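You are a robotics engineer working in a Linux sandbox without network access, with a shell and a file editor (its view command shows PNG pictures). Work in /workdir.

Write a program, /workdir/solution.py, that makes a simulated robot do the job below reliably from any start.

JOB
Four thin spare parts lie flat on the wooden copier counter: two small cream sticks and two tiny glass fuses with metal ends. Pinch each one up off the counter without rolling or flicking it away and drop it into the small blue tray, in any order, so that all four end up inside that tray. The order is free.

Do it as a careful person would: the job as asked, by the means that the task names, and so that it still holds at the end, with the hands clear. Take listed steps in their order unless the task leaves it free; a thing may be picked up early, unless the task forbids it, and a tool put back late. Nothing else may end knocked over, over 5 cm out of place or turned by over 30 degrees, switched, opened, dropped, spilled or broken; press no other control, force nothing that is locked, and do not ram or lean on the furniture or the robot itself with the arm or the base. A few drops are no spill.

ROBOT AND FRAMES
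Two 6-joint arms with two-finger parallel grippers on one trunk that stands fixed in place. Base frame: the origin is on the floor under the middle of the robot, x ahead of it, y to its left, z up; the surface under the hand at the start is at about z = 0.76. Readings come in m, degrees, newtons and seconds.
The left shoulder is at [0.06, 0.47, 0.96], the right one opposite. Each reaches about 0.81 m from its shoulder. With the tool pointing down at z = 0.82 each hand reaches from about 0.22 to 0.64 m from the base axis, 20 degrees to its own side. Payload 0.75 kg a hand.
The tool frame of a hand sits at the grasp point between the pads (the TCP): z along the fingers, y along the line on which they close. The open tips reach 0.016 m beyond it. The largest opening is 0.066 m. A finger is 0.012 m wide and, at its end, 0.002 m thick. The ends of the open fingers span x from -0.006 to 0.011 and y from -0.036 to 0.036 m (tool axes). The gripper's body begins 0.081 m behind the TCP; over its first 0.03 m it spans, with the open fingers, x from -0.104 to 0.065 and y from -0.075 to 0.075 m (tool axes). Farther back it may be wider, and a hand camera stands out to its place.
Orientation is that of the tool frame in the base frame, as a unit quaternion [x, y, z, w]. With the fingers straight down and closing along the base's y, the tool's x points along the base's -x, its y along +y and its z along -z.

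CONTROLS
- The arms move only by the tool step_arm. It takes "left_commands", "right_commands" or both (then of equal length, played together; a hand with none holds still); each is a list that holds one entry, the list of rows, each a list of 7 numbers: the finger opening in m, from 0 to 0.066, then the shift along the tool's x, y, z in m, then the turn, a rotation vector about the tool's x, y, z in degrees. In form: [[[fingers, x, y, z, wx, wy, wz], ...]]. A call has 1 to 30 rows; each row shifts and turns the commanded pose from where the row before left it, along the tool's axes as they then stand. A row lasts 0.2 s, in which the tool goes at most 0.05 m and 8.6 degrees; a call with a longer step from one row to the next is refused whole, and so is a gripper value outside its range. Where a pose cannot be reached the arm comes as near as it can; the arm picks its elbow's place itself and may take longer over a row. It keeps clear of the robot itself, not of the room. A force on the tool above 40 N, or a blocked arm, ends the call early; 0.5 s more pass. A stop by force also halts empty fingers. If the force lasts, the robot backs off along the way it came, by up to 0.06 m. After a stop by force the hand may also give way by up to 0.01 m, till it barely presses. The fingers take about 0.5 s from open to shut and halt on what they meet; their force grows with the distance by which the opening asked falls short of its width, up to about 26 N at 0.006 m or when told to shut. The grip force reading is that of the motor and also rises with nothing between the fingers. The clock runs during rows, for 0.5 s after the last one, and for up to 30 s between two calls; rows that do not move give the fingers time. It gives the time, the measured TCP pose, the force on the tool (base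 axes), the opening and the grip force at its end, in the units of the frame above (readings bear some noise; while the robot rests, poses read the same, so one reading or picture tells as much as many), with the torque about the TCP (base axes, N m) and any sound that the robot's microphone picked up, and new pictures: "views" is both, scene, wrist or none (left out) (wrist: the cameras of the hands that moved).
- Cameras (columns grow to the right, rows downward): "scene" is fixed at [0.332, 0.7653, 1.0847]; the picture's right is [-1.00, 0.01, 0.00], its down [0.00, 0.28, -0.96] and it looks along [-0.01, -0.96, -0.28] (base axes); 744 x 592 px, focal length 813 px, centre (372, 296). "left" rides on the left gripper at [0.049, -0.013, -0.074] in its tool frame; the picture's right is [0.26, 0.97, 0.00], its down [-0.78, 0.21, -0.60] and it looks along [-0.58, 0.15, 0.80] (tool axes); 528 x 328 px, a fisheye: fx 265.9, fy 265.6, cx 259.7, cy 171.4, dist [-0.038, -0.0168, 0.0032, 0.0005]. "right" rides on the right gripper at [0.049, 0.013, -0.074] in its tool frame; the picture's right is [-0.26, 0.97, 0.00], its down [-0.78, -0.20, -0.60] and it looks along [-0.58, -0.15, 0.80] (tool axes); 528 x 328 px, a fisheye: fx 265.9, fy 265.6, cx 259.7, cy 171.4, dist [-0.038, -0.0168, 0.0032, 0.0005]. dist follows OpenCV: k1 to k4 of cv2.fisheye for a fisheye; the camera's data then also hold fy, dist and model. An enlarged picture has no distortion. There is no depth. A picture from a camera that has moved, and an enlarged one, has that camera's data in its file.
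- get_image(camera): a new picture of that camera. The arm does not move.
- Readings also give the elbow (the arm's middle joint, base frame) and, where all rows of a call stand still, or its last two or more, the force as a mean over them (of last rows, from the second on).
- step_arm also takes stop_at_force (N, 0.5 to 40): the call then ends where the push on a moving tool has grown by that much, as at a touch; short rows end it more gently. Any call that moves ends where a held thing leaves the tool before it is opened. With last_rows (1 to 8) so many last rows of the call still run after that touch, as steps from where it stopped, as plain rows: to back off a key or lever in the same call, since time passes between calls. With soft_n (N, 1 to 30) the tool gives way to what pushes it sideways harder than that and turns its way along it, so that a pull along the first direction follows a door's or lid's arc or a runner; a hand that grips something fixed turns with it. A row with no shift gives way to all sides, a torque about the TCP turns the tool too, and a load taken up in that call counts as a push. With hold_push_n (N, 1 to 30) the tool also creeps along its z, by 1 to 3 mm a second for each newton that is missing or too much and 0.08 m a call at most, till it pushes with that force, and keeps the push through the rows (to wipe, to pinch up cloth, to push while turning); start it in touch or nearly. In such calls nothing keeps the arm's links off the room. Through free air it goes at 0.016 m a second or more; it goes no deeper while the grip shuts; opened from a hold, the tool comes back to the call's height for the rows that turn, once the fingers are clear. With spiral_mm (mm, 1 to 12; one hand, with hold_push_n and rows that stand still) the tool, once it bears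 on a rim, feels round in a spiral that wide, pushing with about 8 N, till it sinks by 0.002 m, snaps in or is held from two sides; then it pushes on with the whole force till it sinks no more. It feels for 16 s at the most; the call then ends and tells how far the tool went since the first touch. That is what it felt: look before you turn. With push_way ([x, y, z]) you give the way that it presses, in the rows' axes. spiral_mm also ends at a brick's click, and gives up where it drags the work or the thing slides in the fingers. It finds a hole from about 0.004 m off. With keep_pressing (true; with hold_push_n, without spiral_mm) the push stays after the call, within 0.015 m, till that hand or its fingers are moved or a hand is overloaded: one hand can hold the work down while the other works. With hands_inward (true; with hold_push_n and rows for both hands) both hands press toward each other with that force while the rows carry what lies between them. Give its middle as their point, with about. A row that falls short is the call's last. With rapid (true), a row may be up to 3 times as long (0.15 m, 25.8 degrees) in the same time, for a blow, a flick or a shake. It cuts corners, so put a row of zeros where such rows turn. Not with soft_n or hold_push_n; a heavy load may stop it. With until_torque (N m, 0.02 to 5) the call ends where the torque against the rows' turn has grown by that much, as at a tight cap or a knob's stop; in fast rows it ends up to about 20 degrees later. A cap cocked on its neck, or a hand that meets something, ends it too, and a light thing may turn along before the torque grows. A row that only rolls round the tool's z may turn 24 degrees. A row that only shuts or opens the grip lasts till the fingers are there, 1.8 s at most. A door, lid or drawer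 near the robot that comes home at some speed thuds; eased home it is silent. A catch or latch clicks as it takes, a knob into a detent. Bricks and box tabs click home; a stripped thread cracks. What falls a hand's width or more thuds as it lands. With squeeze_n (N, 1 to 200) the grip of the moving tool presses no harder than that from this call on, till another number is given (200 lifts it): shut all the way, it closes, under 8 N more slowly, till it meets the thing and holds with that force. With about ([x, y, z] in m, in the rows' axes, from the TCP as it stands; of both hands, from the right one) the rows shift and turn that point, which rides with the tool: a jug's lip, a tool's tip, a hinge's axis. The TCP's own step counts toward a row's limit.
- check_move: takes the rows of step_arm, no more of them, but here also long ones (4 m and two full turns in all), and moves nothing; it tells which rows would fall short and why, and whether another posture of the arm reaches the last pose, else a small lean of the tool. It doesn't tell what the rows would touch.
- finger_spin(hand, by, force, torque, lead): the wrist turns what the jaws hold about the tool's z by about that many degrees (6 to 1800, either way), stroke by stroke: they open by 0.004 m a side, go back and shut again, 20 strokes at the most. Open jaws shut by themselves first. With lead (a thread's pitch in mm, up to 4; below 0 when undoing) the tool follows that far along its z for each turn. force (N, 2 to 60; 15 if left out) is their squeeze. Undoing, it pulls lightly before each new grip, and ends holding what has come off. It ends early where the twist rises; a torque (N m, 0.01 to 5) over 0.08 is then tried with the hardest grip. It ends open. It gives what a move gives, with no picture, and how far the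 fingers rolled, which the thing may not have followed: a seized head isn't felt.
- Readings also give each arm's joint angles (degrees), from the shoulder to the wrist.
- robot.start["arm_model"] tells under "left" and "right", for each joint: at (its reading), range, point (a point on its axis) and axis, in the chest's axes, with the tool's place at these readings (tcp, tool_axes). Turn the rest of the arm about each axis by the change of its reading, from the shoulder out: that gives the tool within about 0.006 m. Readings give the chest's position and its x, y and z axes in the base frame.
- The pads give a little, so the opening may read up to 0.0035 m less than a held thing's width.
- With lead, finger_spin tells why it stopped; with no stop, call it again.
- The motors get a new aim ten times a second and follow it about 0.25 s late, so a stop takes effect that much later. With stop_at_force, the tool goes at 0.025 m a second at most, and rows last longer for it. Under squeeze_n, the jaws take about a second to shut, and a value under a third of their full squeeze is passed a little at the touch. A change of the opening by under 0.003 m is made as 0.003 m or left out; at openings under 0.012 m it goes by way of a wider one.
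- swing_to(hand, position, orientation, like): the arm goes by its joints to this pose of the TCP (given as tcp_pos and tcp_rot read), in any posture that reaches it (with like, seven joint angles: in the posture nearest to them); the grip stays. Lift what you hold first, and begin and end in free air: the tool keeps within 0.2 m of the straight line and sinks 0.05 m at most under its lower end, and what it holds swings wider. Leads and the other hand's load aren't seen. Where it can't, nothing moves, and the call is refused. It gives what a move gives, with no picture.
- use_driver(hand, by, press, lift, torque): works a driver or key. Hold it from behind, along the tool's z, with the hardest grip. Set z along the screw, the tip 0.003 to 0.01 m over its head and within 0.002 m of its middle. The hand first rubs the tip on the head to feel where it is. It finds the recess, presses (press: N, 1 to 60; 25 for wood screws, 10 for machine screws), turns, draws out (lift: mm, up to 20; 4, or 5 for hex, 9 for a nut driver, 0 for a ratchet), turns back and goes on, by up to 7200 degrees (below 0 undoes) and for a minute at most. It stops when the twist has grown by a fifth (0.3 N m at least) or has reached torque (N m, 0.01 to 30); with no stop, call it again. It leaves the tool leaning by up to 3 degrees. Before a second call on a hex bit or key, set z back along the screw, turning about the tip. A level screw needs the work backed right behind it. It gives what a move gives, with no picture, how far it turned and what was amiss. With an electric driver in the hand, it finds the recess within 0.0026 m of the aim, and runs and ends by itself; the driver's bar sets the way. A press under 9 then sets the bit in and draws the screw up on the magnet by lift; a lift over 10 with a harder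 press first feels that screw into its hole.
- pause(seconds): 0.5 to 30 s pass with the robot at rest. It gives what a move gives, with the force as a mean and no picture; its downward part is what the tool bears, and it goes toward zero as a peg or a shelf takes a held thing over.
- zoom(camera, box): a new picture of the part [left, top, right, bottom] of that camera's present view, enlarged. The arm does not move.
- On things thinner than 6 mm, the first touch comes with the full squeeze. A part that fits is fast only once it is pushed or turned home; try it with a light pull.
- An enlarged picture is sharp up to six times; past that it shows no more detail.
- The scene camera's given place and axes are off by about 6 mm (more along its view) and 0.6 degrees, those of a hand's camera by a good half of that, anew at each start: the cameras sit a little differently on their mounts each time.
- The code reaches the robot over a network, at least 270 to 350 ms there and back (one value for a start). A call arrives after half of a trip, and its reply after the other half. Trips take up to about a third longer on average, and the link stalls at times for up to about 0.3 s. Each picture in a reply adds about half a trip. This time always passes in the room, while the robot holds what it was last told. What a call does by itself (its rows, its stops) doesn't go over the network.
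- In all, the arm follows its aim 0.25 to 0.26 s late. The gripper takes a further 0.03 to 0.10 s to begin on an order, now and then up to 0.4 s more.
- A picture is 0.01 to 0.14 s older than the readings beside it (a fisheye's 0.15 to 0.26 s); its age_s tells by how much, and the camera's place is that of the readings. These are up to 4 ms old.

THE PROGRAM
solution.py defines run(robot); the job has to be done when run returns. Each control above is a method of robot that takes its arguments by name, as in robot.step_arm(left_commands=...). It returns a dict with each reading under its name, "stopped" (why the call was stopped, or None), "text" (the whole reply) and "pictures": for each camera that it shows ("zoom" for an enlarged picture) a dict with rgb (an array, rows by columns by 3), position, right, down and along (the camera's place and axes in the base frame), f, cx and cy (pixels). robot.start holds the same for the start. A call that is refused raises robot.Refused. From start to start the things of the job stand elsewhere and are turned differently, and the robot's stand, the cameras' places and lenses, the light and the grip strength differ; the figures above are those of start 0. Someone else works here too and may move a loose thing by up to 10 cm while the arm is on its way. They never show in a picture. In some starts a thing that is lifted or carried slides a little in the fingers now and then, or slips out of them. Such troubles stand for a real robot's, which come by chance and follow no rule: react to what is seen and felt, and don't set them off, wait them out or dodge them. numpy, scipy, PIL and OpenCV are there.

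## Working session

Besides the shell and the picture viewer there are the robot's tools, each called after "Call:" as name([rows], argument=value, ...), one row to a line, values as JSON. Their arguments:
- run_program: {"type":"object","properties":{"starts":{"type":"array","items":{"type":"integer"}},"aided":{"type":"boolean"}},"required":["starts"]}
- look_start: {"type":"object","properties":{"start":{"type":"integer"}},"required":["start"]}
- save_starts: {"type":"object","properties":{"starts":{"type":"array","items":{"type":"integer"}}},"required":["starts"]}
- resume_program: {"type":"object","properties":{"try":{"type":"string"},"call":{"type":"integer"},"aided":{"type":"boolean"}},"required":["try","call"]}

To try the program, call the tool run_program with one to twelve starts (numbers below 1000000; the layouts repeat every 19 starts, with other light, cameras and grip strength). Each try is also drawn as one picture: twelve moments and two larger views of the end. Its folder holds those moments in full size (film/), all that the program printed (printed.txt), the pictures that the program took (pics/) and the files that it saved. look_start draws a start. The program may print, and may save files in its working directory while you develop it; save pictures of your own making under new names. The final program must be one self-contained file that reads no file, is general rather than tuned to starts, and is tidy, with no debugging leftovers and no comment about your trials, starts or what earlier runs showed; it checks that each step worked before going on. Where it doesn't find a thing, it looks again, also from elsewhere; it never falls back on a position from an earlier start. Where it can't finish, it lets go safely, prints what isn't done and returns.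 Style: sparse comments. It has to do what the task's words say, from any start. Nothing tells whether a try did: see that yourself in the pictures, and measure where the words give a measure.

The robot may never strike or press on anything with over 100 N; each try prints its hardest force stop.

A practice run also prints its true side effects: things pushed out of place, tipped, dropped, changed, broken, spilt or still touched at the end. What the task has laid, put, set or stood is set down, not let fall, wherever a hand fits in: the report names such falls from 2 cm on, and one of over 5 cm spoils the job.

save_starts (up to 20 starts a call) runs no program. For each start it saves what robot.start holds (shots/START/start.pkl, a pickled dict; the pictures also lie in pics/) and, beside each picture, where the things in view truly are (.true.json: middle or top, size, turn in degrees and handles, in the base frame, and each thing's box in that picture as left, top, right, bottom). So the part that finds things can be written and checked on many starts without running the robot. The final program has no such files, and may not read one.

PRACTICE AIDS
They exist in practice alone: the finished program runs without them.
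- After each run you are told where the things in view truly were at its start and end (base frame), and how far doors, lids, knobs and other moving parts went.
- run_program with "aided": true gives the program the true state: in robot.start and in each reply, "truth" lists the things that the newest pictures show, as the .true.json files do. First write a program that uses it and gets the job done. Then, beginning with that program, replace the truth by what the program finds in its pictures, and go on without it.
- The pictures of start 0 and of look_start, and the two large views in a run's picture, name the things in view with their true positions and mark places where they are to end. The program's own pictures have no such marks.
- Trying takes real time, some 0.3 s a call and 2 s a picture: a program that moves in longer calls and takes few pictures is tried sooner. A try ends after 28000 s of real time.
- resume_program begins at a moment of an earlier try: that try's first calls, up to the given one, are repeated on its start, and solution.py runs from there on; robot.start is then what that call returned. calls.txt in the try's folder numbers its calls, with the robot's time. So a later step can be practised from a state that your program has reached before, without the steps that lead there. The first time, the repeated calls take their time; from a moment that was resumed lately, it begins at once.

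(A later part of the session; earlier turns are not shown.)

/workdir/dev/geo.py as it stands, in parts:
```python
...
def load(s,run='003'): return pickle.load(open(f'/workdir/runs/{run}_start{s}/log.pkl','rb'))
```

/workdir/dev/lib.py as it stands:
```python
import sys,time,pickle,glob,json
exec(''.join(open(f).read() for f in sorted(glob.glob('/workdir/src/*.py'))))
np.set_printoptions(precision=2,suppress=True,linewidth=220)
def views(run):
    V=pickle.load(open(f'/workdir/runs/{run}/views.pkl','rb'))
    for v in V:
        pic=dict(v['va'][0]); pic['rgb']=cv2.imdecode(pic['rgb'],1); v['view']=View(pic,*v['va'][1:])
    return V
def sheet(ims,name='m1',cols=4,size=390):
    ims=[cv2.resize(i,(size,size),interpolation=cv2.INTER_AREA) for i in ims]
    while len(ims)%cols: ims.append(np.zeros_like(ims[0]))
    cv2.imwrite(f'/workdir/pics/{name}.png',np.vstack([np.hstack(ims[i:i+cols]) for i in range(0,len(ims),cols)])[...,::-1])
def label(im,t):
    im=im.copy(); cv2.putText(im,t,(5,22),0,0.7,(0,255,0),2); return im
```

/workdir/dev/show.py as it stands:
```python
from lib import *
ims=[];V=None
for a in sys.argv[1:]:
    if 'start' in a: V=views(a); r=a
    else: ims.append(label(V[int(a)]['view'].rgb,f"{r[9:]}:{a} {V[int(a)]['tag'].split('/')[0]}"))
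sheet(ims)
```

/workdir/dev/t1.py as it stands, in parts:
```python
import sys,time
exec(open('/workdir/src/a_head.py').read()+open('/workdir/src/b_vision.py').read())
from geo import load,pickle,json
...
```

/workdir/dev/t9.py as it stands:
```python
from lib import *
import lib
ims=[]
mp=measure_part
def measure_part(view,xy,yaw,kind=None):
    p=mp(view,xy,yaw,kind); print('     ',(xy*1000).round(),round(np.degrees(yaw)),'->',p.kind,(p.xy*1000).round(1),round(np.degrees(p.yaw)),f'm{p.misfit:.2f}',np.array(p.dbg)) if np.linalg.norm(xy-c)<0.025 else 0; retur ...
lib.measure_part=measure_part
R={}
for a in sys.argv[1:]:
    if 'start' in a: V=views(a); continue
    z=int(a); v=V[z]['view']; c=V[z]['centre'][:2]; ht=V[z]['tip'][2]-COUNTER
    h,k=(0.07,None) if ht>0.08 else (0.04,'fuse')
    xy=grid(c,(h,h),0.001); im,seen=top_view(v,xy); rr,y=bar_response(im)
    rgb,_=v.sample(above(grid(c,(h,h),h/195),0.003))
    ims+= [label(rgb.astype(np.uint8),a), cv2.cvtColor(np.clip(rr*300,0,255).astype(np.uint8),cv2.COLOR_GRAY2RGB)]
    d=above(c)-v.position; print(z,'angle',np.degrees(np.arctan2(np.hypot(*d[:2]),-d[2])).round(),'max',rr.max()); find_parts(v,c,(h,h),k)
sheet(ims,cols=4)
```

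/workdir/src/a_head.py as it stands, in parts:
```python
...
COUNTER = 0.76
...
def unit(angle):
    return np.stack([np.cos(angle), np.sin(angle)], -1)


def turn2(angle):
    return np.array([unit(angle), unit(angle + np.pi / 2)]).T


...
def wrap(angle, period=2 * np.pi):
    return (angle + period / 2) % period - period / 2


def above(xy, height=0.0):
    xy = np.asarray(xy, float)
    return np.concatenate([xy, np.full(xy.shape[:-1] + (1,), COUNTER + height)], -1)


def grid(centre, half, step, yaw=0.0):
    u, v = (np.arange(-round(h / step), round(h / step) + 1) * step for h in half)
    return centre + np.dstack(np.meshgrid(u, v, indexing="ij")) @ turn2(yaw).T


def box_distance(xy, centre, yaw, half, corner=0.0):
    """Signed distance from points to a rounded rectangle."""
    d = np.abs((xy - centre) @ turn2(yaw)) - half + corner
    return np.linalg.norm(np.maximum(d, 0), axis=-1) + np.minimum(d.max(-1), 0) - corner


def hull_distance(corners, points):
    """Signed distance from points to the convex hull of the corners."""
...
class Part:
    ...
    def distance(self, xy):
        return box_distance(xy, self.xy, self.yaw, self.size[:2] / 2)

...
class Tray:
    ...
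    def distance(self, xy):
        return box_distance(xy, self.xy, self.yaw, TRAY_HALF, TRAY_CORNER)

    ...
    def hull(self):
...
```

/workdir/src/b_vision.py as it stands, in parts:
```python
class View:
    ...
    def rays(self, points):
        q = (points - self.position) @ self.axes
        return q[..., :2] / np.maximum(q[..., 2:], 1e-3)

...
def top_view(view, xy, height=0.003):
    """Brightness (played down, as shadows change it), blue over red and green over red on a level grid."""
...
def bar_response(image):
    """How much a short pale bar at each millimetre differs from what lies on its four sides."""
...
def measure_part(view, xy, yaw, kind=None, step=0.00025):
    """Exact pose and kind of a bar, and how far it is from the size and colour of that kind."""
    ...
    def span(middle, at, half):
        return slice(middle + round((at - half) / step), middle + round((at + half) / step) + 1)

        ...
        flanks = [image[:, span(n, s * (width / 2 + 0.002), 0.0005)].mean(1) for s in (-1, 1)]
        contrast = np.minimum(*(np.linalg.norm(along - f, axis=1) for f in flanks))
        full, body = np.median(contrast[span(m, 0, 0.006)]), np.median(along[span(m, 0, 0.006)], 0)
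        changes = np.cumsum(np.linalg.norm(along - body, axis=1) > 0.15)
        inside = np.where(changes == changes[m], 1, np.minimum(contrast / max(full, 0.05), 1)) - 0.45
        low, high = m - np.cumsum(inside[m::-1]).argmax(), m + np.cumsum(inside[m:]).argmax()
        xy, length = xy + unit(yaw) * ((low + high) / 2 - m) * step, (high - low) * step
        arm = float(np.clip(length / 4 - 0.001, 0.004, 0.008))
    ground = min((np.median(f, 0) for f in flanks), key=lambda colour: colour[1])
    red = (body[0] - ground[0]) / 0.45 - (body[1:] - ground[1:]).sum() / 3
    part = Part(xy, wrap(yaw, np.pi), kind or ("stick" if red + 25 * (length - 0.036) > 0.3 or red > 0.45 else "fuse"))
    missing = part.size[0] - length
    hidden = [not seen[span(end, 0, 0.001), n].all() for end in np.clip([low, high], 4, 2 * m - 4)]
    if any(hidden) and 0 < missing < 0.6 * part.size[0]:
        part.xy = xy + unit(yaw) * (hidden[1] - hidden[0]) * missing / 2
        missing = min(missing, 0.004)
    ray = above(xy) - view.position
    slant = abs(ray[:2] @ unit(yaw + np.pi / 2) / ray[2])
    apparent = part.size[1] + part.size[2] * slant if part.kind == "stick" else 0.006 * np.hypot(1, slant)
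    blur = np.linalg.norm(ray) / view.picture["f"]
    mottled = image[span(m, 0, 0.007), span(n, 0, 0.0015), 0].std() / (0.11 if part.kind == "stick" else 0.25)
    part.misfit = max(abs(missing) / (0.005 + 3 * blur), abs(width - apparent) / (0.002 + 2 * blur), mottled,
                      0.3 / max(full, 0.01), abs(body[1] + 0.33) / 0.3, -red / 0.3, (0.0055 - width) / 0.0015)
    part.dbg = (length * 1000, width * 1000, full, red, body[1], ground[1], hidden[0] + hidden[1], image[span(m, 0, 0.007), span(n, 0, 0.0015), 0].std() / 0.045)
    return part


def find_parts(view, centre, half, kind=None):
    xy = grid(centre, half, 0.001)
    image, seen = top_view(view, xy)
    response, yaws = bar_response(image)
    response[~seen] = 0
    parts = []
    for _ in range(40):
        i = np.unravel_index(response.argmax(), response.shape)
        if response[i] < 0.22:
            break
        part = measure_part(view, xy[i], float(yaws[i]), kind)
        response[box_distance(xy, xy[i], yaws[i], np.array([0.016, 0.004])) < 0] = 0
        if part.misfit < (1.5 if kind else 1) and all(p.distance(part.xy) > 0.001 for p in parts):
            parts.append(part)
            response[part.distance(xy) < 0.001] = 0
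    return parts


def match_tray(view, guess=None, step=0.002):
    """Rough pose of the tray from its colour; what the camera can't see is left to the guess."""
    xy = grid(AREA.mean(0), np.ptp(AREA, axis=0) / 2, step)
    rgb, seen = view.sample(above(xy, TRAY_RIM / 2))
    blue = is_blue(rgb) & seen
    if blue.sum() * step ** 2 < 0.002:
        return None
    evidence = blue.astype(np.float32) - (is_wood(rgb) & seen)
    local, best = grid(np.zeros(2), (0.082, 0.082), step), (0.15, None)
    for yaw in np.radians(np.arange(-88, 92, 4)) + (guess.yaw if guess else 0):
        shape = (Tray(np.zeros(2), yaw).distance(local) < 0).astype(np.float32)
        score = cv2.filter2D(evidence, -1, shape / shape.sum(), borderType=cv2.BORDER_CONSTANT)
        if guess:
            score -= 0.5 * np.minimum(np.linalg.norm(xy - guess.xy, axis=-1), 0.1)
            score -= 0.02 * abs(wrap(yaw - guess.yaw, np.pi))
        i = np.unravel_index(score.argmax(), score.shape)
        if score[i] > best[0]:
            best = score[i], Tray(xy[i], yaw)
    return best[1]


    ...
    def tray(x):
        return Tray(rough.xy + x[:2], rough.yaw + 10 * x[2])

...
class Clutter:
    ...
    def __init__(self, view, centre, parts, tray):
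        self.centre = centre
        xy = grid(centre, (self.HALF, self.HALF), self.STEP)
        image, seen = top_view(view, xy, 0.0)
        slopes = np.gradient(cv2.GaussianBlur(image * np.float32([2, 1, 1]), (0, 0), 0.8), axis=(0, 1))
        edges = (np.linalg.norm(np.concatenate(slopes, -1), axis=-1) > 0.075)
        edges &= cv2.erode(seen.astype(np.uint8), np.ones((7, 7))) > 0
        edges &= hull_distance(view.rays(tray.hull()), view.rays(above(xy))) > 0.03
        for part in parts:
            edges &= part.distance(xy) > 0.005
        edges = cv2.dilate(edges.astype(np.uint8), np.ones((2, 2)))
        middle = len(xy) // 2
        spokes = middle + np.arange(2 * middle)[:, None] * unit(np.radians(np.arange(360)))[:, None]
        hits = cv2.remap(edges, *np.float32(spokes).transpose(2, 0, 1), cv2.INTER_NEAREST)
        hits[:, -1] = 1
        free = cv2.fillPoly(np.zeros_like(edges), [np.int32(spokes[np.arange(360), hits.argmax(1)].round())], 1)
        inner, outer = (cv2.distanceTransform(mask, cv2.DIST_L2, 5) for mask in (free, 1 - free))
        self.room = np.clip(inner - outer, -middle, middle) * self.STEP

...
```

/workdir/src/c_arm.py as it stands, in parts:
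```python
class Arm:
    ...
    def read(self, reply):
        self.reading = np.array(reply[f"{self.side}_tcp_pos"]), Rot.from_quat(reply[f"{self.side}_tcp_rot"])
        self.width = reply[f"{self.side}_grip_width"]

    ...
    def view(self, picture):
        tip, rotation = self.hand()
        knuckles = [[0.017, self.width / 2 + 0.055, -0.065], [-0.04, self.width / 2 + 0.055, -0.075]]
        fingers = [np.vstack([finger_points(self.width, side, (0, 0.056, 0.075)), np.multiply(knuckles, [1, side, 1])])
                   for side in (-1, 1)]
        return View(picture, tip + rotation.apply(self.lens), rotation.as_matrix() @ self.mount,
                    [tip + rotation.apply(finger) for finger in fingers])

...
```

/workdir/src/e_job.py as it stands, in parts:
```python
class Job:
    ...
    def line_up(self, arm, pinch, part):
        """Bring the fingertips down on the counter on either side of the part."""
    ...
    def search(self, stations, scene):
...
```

View /workdir/pics/m1.png

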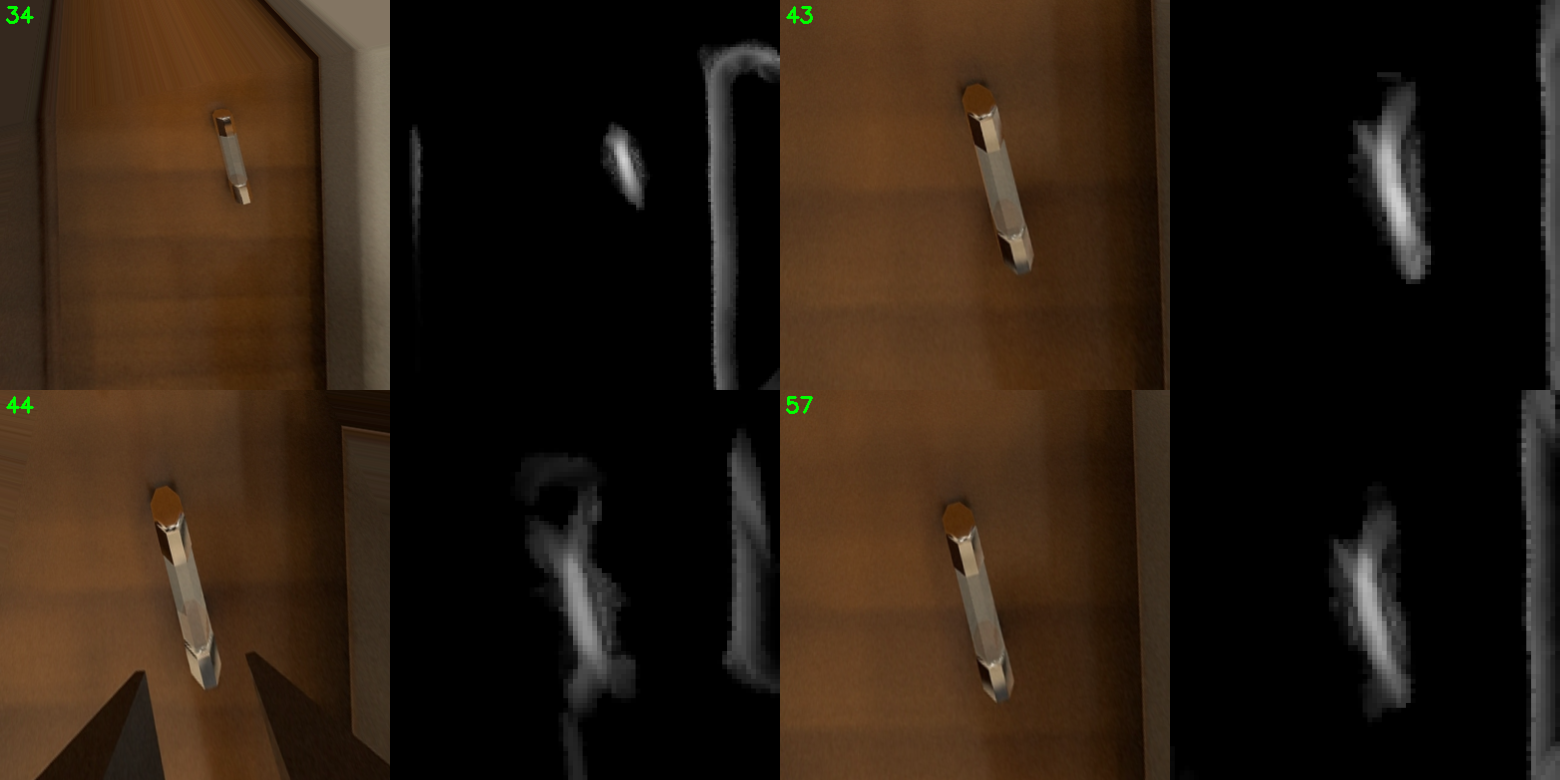

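```bash
cd /workdir; python3 - <<'E'
s=open('src/b_vision.py').read()
a=s.index("    ground = min((np.median(f, 0)"); b=s.index("def match_tray")
new='''    ground = min((np.median(f, 0) for f in flanks), key=lambda colour: colour[1])
    red = (body[0] - ground[0]) / 0.45 - (body[1:] - ground[1:]).sum() / 3
    ray = above(xy) - view.position
    lengthwise, crosswise = ray[:2] @ turn2(yaw) / -ray[2]
    plain = (changes == changes[m]).sum() * step
    hidden = [not seen[span(end, 0, 0.001), n].all() for end in np.clip([low, high], 4, 2 * m - 4)]
    part = Part(xy, wrap(yaw, np.pi), kind or ("stick" if red + 25 * (length - 0.036) > 0.3 or red > 0.45 else "fuse"))
    size, fuse = part.size, part.kind == "fuse"
    # Seen aslant, the near end face adds to the length; metal ends may mirror the wood and be lost.
    missing, end_face = size[0] - length, size[2] * abs(lengthwise)
    if any(hidden) and 0 < missing < 0.6 * size[0]:
        part.xy = xy + unit(yaw) * (hidden[1] - hidden[0]) * missing / 2
        missing = min(missing, 0.004)
    else:
        part.xy = xy - unit(yaw) * np.sign(lengthwise) * np.clip(missing + end_face, 0, end_face) / 2
        missing = max(missing - 0.002 * fuse, -missing - end_face, 0)
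    apparent = 0.006 * np.hypot(1, crosswise) if fuse else size[1] + size[2] * abs(crosswise)
    blur = np.linalg.norm(ray) / view.picture["f"]
    mottled = image[span(m, 0, 0.007), span(n, 0, 0.0015), 0].std() / (0.25 if fuse else 0.11)
    part.misfit = max(missing / (0.005 + 3 * blur), abs(width - apparent) / (0.002 + 2 * blur), mottled,
                      0.3 / max(full, 0.01), abs(body[1] + 0.33) / 0.3, -red / 0.3, (0.0055 - width) / 0.0015)
    part.dbg = (length * 1000, width * 1000, full, red, body[1], ground[1], hidden[0] + hidden[1], mottled, plain * 1000, abs(lengthwise), max(np.linalg.norm(along[span(m, s, 0.002)] - body, axis=1).mean() for s in (-0.013, 0.013)))
    return part


def sharp_edges(image, seen):
    slopes = np.gradient(cv2.GaussianBlur(image * np.float32([2, 1, 1]), (0, 0), 0.8), axis=(0, 1))
    edges = np.linalg.norm(np.concatenate(slopes, -1), axis=-1) > 0.075
    return edges & (cv2.erode(seen.astype(np.uint8), np.ones((7, 7))) > 0)


def find_parts(view, centre, half, kind=None):
    """The parts in this stretch of the counter; the test is milder where a known kind is followed."""
    xy = grid(centre, half, 0.001)
    image, seen = top_view(view, xy)
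    response, yaws = bar_response(image)
    response[~seen] = 0
    bare = seen & (image[..., 1] < -0.6) & ~sharp_edges(image, seen)
    bare = 0.001 * cv2.distanceTransform(np.pad(bare, 1).astype(np.uint8), cv2.DIST_L2, 5)[1:-1, 1:-1]
    parts = []
    for _ in range(40):
        i = np.unravel_index(response.argmax(), response.shape)
        if response[i] < 0.22:
            break
        part = measure_part(view, xy[i], float(yaws[i]), kind)
        response[box_distance(xy, xy[i], yaws[i], np.array([0.016, 0.004])) < 0] = 0
        if part.misfit < (1.5 if kind else 1) and all(p.distance(part.xy) > 0.001 for p in parts):
            part.dbg += (1000 * bare[part.distance(xy) < bare + 0.005].max(initial=0),)
            parts.append(part)
            response[part.distance(xy) < 0.001] = 0
    return parts


'''
s=s[:a]+new+s[b:]
a=s.index("        image, seen = top_view(view, xy, 0.0)"); b=s.index("        edges &= hull_distance(view.rays(tray.hull())")
s=s[:a]+"        edges = sharp_edges(*top_view(view, xy, 0.0))\n"+s[b:]
open('src/b_vision.py','w').write(s)
E
cd dev; cat > t10.py <<'E'
from lib import *
from multiprocessing import Pool
import re
L=pickle.load(open('layouts.pkl','rb'))
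def job(r):
    V=views(r); out=[]
    T=[({'b':'stick','g':'fuse'}[t['name'][0]],np.array(t['centre'][:2])) for t in L[int(r.split('start')[1])%19] if t['name'] in('bridge saddle','glass fuse')]
    for m in re.finditer(r'line_up -> (\w+)\[\s*(\S+)\s+(\S+?)\s*\]',open(f'/workdir/runs/{r}/log.txt').read()):
        xy=np.array([float(m[2]),float(m[3])])/1000
        k,t=min(T,key=lambda t:np.linalg.norm(t[1]-xy)); T.append((k if np.linalg.norm(t-xy)<0.025 else m[1],xy))
    if r=='009_start33': T.append(('fuse',np.array([.67,-.126]))); V=V[:130]
    for z,v in enumerate(V):
        tag=v['tag'].split('/')[0]
        if tag not in('sight','survey','look_around') or not v['tray']: continue
        c=v['centre'][:2]; h=v['tip'][2]-COUNTER
        half=(0.21,0.17) if tag=='survey' else (0.13,0.13) if tag=='look_around' else (0.07,0.07) if h>0.08 else (0.04,0.04) if h>0.03 else (0.032,0.032)
        k=None if h>0.08 else min(T,key=lambda t:np.linalg.norm(c-t[1]))[0]
        P=[p for p in find_parts(v['view'],c,half,k) if Tray(*v['tray']).distance(p.xy)>0]
        for p in P:
            kk,t=min(T,key=lambda t:np.linalg.norm(p.xy-t[1]))
            out.append((r,z,tag,round(h*1000),p.kind,p.xy*1000,p.misfit,np.array(p.dbg),kk if np.linalg.norm(p.xy-t)<0.02 else None))
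        if tag=='sight' and min(np.linalg.norm(c-t[1]) for t in T)<0.02 and not any(np.linalg.norm(p.xy-c)<0.025 for p in P): out.append((r,z,tag,round(h*1000),None))
    return out
runs=sorted(sum([[d.split('/')[-2] for d in glob.glob(f'/workdir/runs/{a}*/views.pkl')] for a in sys.argv[1:]],[]))
with Pool(2) as pool: R=sum(pool.map(job,runs),[])
pickle.dump(R,open('R.pkl','wb'))
E
cat > t12.py <<'E'
import pickle,numpy as np
np.set_printoptions(precision=2,suppress=True,linewidth=200)
R=pickle.load(open('R.pkl','rb'))
print('MISS',[(o[0][9:],o[1],o[3]) for o in R if o[4] is None]); R=[o for o in R if o[4]]
q=[0,2,10,50,90,98,100]
for name,sel in (('high',lambda o:o[3]>80),('low',lambda o:o[3]<=80)):
  for k in('stick','fuse',None):
    g=[o for o in R if o[8]==k and sel(o)]; D=np.array([o[7] for o in g])
    print(name,k,len(g),'misfit',np.percentile([o[6] for o in g],q),'wrong kind',sum(o[4]!=k for o in g))
    if name=='high':
      for n,i in (('len',0),('red',3),('plain',8),('caps',10),('bare',11)): print('    ',n,np.percentile(D[:,i],q))
for o in R:
    if o[8] and (o[4]!=o[8] or o[6]>0.85 or o[3]>80 and o[7][11]<11): print(o[0][9:],*o[1:5],o[8],o[5].round(),f'm{o[6]:.2f}',o[7])
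E
time python3 t10.py 008 009; python3 t12.py
```

```text
MISS [('0', 22, 19), ('10', 26, 119), ('13', 10, 17), ('20', 9, 49), ('22', 18, 45), ('24', 9, 45), ('24', 21, -3), ('25', 15, 50), ('33', 31, 48), ('33', 39, 121)]
high stick 77 misfit [0.29 0.29 0.3  0.35 0.43 0.49 0.62] wrong kind 0
     len [28.5  32.61 39.75 40.5  41.7  43.61 45.  ]
     red [0.44 0.47 0.51 0.58 0.65 0.77 0.81]
     plain [27.25 31.59 39.4  40.   41.   41.62 42.  ]
     caps [0.   0.   0.   0.01 0.03 0.07 0.19]
     bare [29.98 30.99 34.   40.77 74.49 85.32 97.09]
high fuse 101 misfit [0.26 0.29 0.32 0.42 0.52 0.71 1.  ] wrong kind 0
     len [18.  23.5 27.  32.5 34.  35.5 36.5]
     red [-0.08 -0.06  0.    0.07  0.22  0.32  0.35]
     plain [11.25 15.   17.25 19.5  26.75 32.   32.25]
     caps [0.09 0.09 0.11 0.22 0.52 0.78 0.95]
     bare [24.6  30.36 34.   42.18 78.   90.68 97.66]
high None 54 misfit [0.35 0.42 0.5  0.79 0.95 1.   1.  ] wrong kind 54
     len [16.5  16.92 25.5  35.88 44.63 48.41 48.75]
     red [-0.26 -0.25 -0.19  0.16  0.56  0.59  0.62]
     plain [ 3.25  4.59 11.05 21.38 41.78 45.23 46.5 ]
     caps [0.01 0.05 0.14 0.48 1.03 1.2  1.58]
     bare [ 0.    1.06  2.44  6.2  27.03 71.47 82.56]
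low stick 76 misfit [0.27 0.28 0.3  0.41 0.6  0.94 1.27] wrong kind 0
low fuse 77 misfit [0.27 0.27 0.29 0.38 0.57 0.68 1.19] wrong kind 1
low None 10 misfit [0.69 0.72 0.83 1.34 1.41 1.47 1.48] wrong kind 10
13 9 sight 49 stick fuse [481. 134.] m1.19 [26.75  5.62  0.94  0.09 -0.33 -1.05  1.    0.35 17.75  0.17  0.34 18.  ]
17 28 sight 50 stick stick [ 329. -115.] m1.13 [47.    5.88  1.05  0.49 -0.31 -1.29  0.    0.09 44.    0.16  0.07 14.  ]
17 31 sight 47 stick stick [ 342. -124.] m1.27 [22.75 11.75  0.7   0.39 -0.39 -0.94  1.    0.36 23.    0.58  0.46  3.  ]
33 58 look_around 201 fuse fuse [ 669. -128.] m1.00 [33.    4.    0.42  0.2  -0.28 -0.99  0.    0.09 17.25  0.63  0.49 39.15]
real	8m16.715s
user	11m44.075s
sys	0m2.697s
```

```bash
cd /workdir; ls -la src solution.py; cd dev; python3 - <<'E'
import pickle,numpy as np
np.set_printoptions(precision=2,suppress=True,linewidth=200)
R=[o for o in pickle.load(open('R.pkl','rb')) if o[4] and o[8]]
q=[0,1,5,50,95,99,100]
for nm,f in (('now',lambda D:D[:,3]+0.025*(D[:,0]-36)),('plain',lambda D:D[:,3]+0.02*(D[:,8]-30)),('plain+caps',lambda D:D[:,3]+0.02*(D[:,8]-30)-D[:,10])):
  for hi in (1,0):
    for k in('stick','fuse'):
        D=np.array([o[7] for o in R if o[8]==k and (o[3]>80)==hi]); print(nm,hi,k,np.percentile(f(D),q))
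E
python3 t9.py 009_start24 21 | tail -5; cd ..; awk '/^\[(15[0-9]|16[0-9]) /' runs/009_start22/log.txt | grep -v ">>" | cut -c1-200
```

```text
-rw-r--r-- 1 agent agent 52123 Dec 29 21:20 solution.py

src:
total 68
drwxr-xr-x 2 agent agent  4096 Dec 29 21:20 .
drwxr-xr-x 8 agent agent  4096 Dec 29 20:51 ..
-rw-r--r-- 1 agent agent  5024 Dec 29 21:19 a_head.py
-rw-r--r-- 1 agent agent 18239 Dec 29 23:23 b_vision.py
-rw-r--r-- 1 agent agent  9094 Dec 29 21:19 c_arm.py
-rw-r--r-- 1 agent agent  5616 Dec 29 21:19 d_plan.py
-rw-r--r-- 1 agent agent 10619 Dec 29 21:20 e_job.py
now 1 stick [0.27 0.32 0.59 0.7  0.83 0.89 0.91]
now 1 fuse [-0.46 -0.37 -0.21 -0.03  0.21  0.27  0.3 ]
now 0 stick [0.06 0.2  0.42 0.65 0.82 0.92 0.97]
now 0 fuse [-0.14 -0.12 -0.09  0.07  0.41  0.6   0.66]
plain 1 stick [0.41 0.46 0.67 0.78 0.9  0.99 0.99]
plain 1 fuse [-0.38 -0.3  -0.26 -0.09  0.15  0.2   0.21]
plain 0 stick [0.02 0.19 0.32 0.73 0.88 0.99 1.01]
plain 0 fuse [-0.35 -0.3  -0.27 -0.07  0.17  0.27  0.31]
plain+caps 1 stick [0.22 0.35 0.66 0.77 0.88 0.97 0.98]
plain+caps 1 fuse [-1.18 -1.14 -0.86 -0.34  0.01  0.1   0.1 ]
plain+caps 0 stick [-0.22 -0.21  0.19  0.7   0.85  0.9   0.97]
plain+caps 0 fuse [-0.97 -0.86 -0.72 -0.34 -0.12 -0.04  0.03]
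      [346. 183.] 60 -> fuse [336.  180.4] 47 m3.90 [57.75  7.88  0.18  0.5  -0.41 -0.82  0.    0.25 40.    0.59  0.13]
      [344. 197.] 30 -> fuse [336.3 181.4] 47 m3.56 [55.75  7.75  0.2   0.37 -0.41 -0.86  0.    0.24 38.25  0.58  0.11]
      [336. 162.] 90 -> fuse [329.9 159.6] -87 m6.52 [59.    4.    0.05  0.04 -0.5  -0.5   2.    0.06 42.25  0.75  0.15]
      [328. 186.] 50 -> fuse [335.7 190.7] 46 m1.83 [19.75  5.88  0.45 -0.32 -0.85 -0.5   0.    0.26 10.25  0.53  0.45]
      [335. 187.] 20 -> fuse [335.1 180.4] 46 m4.08 [58.75  7.62  0.21  0.51 -0.41 -0.76  0.    0.26 39.75  0.6   0.14]
[150 t259]    touch_down -> -0.0002
[151 t259]       zoom 42 sight/line_up/carry/attempt/fetch
[151 t259]    find_parts -> (fuse[452.6 279.4] y73 m0.82 [36.5   5.12  0.52  0.33 -0.37 -0.96  0.    0.48])
[151 t259]    line_up -> fuse[452.6 279.4] y73 m0.82 [36.5   5.12  0.52  0.33 -0.37 -0.96  0.    0.48]
[152 t263]       grip 0.0 -> 0.0054 11.0 [0.4545, 0.2717, 0.7764] [-8.2, 4.9, 9.3]
[153 t265]       move l [455.8 276.5  30. ] R[-106.4   -0.     0.5] miss [-2.9 -0.1 -1.3] D0.447 F [ 2.2 -1.4 -9.2] w5.3 g11.4
[154 t266]       move l [455.8 276.5  45. ] R[-106.4   -0.     0.5] miss [-2.4  2.  -1.3] D0.449 F [-1.9  0.4 -9.6] w5.3 g11.2
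[154 t266]    plan_release -> ([408.5  60.5 771.7], R[-76.7  -8.7   4.9])
[154 t266]    blocks -> False
[155 t270]       move l [408.5  60.5  45. ] R[-76.7  -8.7   4.9] miss [4.5 2.  1.3] D0.513 F [-14.2  15.8   1.1] w5.3 g11.5
[156 t270]       zoom 43 put/carry/attempt/fetch
[156 t270]    find_tray -> tray[409.1  89. ] y59.5
[157 t272]       move l [407.4  60.3  28. ] R[-76.7  -8.7   4.9] miss [ 4.4 -1.3  0.6] D0.511 F [-11.3  13.1   3.6] w5.3 g10.6
[158 t273]       move l [407.4  60.3  11.7] R[-76.7  -8.7   4.9] miss [-1.8 -0.6 -0.1] D0.510 F [ 2.6 -3.2  5.3] w5.3 g11.3
[159 t276]       grip 0.014499999999999999 -> 0.0142 0.0 [0.4046, 0.0578, 0.7882] [-1.0, 3.0, -0.4]
[160 t278]       move l [403.1  63.   30. ] R[-77.   -8.3   4.8] miss [-1.1  1.3 -4. ] D0.508 F [ 11.3 -13.5  -8. ] w14.2 g0.1
[161 t280]       move l [403.1  63.  120. ] R[-77.   -8.3   4.8] miss [-2.8  1.1 -2.3] D0.524 F [ 0.1  1.5 -9.3] w14.2 g0.1
[162 t282]       move l [399.2 113.6 150. ] R[-47.5   0.    0. ] miss [-0.5 -2.1  1. ] D0.529 F [ 2.5 -3.8 -7.6] w65.9 g0.1
[163 t282]       zoom 44 gauge/attempt/fetch
[163 t282]    correct left [ 0.8 -1.1 -3.1] rise-0.6 lens [ 46.5  -9.3 -87.9]
[163 t282]    tray_contents -> (stick[-12.9  10.9] y45 m0.00 [0], stick[ -6.3 -15. ] y55 m0.00 [0], stick[23.6  2.1] y80 m0.00 [0], stick[-29.5 -14.7] y40 m0.00 [0])
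[164 t285]       move l [330. 330. 220.] R[0. 0. 0.] miss [-1.2 -0.4  3.3] D0.392 F [13.9 -7.4  1.7] w65.9 g0.0
[164 t285] END
```

```bash
cd /workdir/dev; python3 show.py 009_start24 20 21 009_start22 43 44 009_start34 13 21 33 009_start21 13; grep -n "zoom 21 " -A2 ../runs/009_start24/log.txt | cut -c1-200
```

```text
145:[ 74 t129]       zoom 21 sight/line_up/carry/attempt/fetch
146-[ 74 t129]    find_parts -> (stick[341.4 186.9] y47 m1.21 [40.75  7.88  0.25  0.32 -0.39 -0.9   0.    1.11])
147-[ 74 t129]    line_up -> stick[341.4 186.9] y47 m1.21 [40.75  7.88  0.25  0.32 -0.39 -0.9   0.    1.11]
```

View /workdir/pics/m1.png

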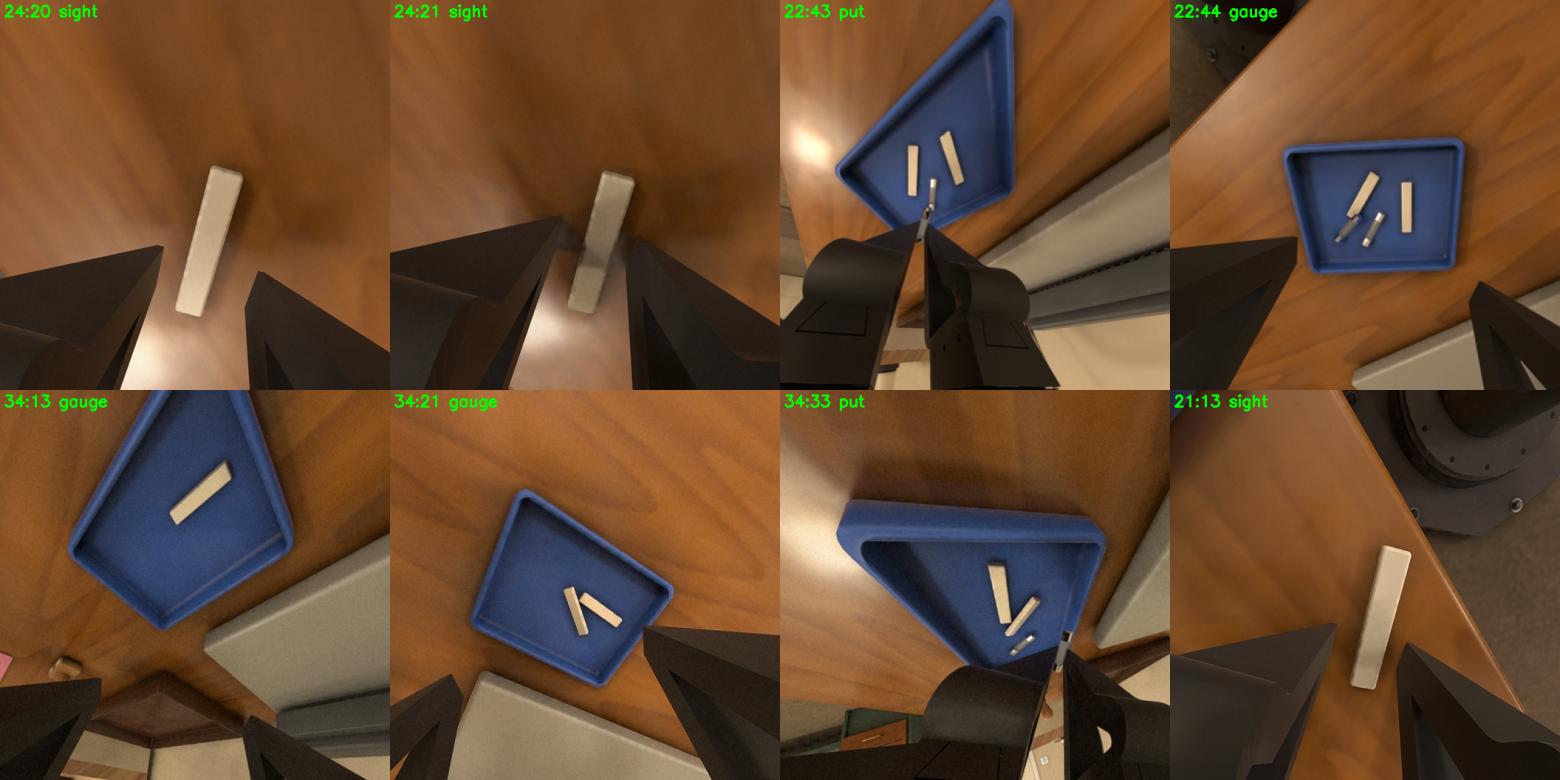

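```bash
cd /workdir; python3 - <<'E'
import re,glob,numpy as np
D=[]
for f in sorted(glob.glob('runs/00[89]*/log.txt')):
    t=None
    for l in open(f):
        m=re.search(r'touch_down -> (\S+)',l)
        if m: t=float(m[1])*1000
        m=re.search(r'>> line_up.*lean(\S+) .* w(\d+) ',l)
        if m: lean=float(m[1]); w=int(m[2])
        m=re.search(r'line_up -> stick.*m\S+ \[\s*(\S+)\s+\S+\s+\S+\s+\S+\s+\S+\s+\S+\s+(\S+)',l)
        if m and w==8 and float(m[2])==0:
            L=np.radians(lean); h=90*np.cos(L)-44*np.sin(L)-3; sl=abs(np.tan(L+0.45))
            D.append((round(t,1),lean,round(((float(m[1])-4*sl)/40-1)*h,1)))
print(sorted(D)); D=np.array(D); print(np.polyfit(D[:,0],D[:,2],1),np.corrcoef(D[:,0],D[:,2])[0,1])
E
```

```text
[(-6.6, -10.0, np.float64(-8.5)), (-3.0, -0.0, np.float64(-4.7)), (-3.0, 35.0, np.float64(-5.9)), (-2.8, -0.0, np.float64(-2.6)), (-2.5, 30.0, np.float64(-4.5)), (-1.7, -25.0, np.float64(-1.3)), (-1.2, 10.0, np.float64(-1.7)), (-1.1, -10.0, np.float64(-3.8)), (-0.9, 10.0, np.float64(0.2)), (-0.8, -0.0, np.float64(-2.0)), (-0.6, -0.0, np.float64(-2.0)), (-0.5, -0.0, np.float64(-3.1)), (-0.3, 10.0, np.float64(-1.7)), (-0.2, -0.0, np.float64(-2.0)), (0.2, -5.0, np.float64(-2.9)), (0.6, 25.0, np.float64(-2.1)), (0.7, -0.0, np.float64(0.1)), (1.1, -0.0, np.float64(2.3)), (1.5, -5.0, np.float64(-1.2)), (3.1, -0.0, np.float64(0.1)), (4.0, -10.0, np.float64(0.9)), (4.2, 5.0, np.float64(1.8))]
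[ 0.87274907 -1.63850269] 0.851785200074073
```

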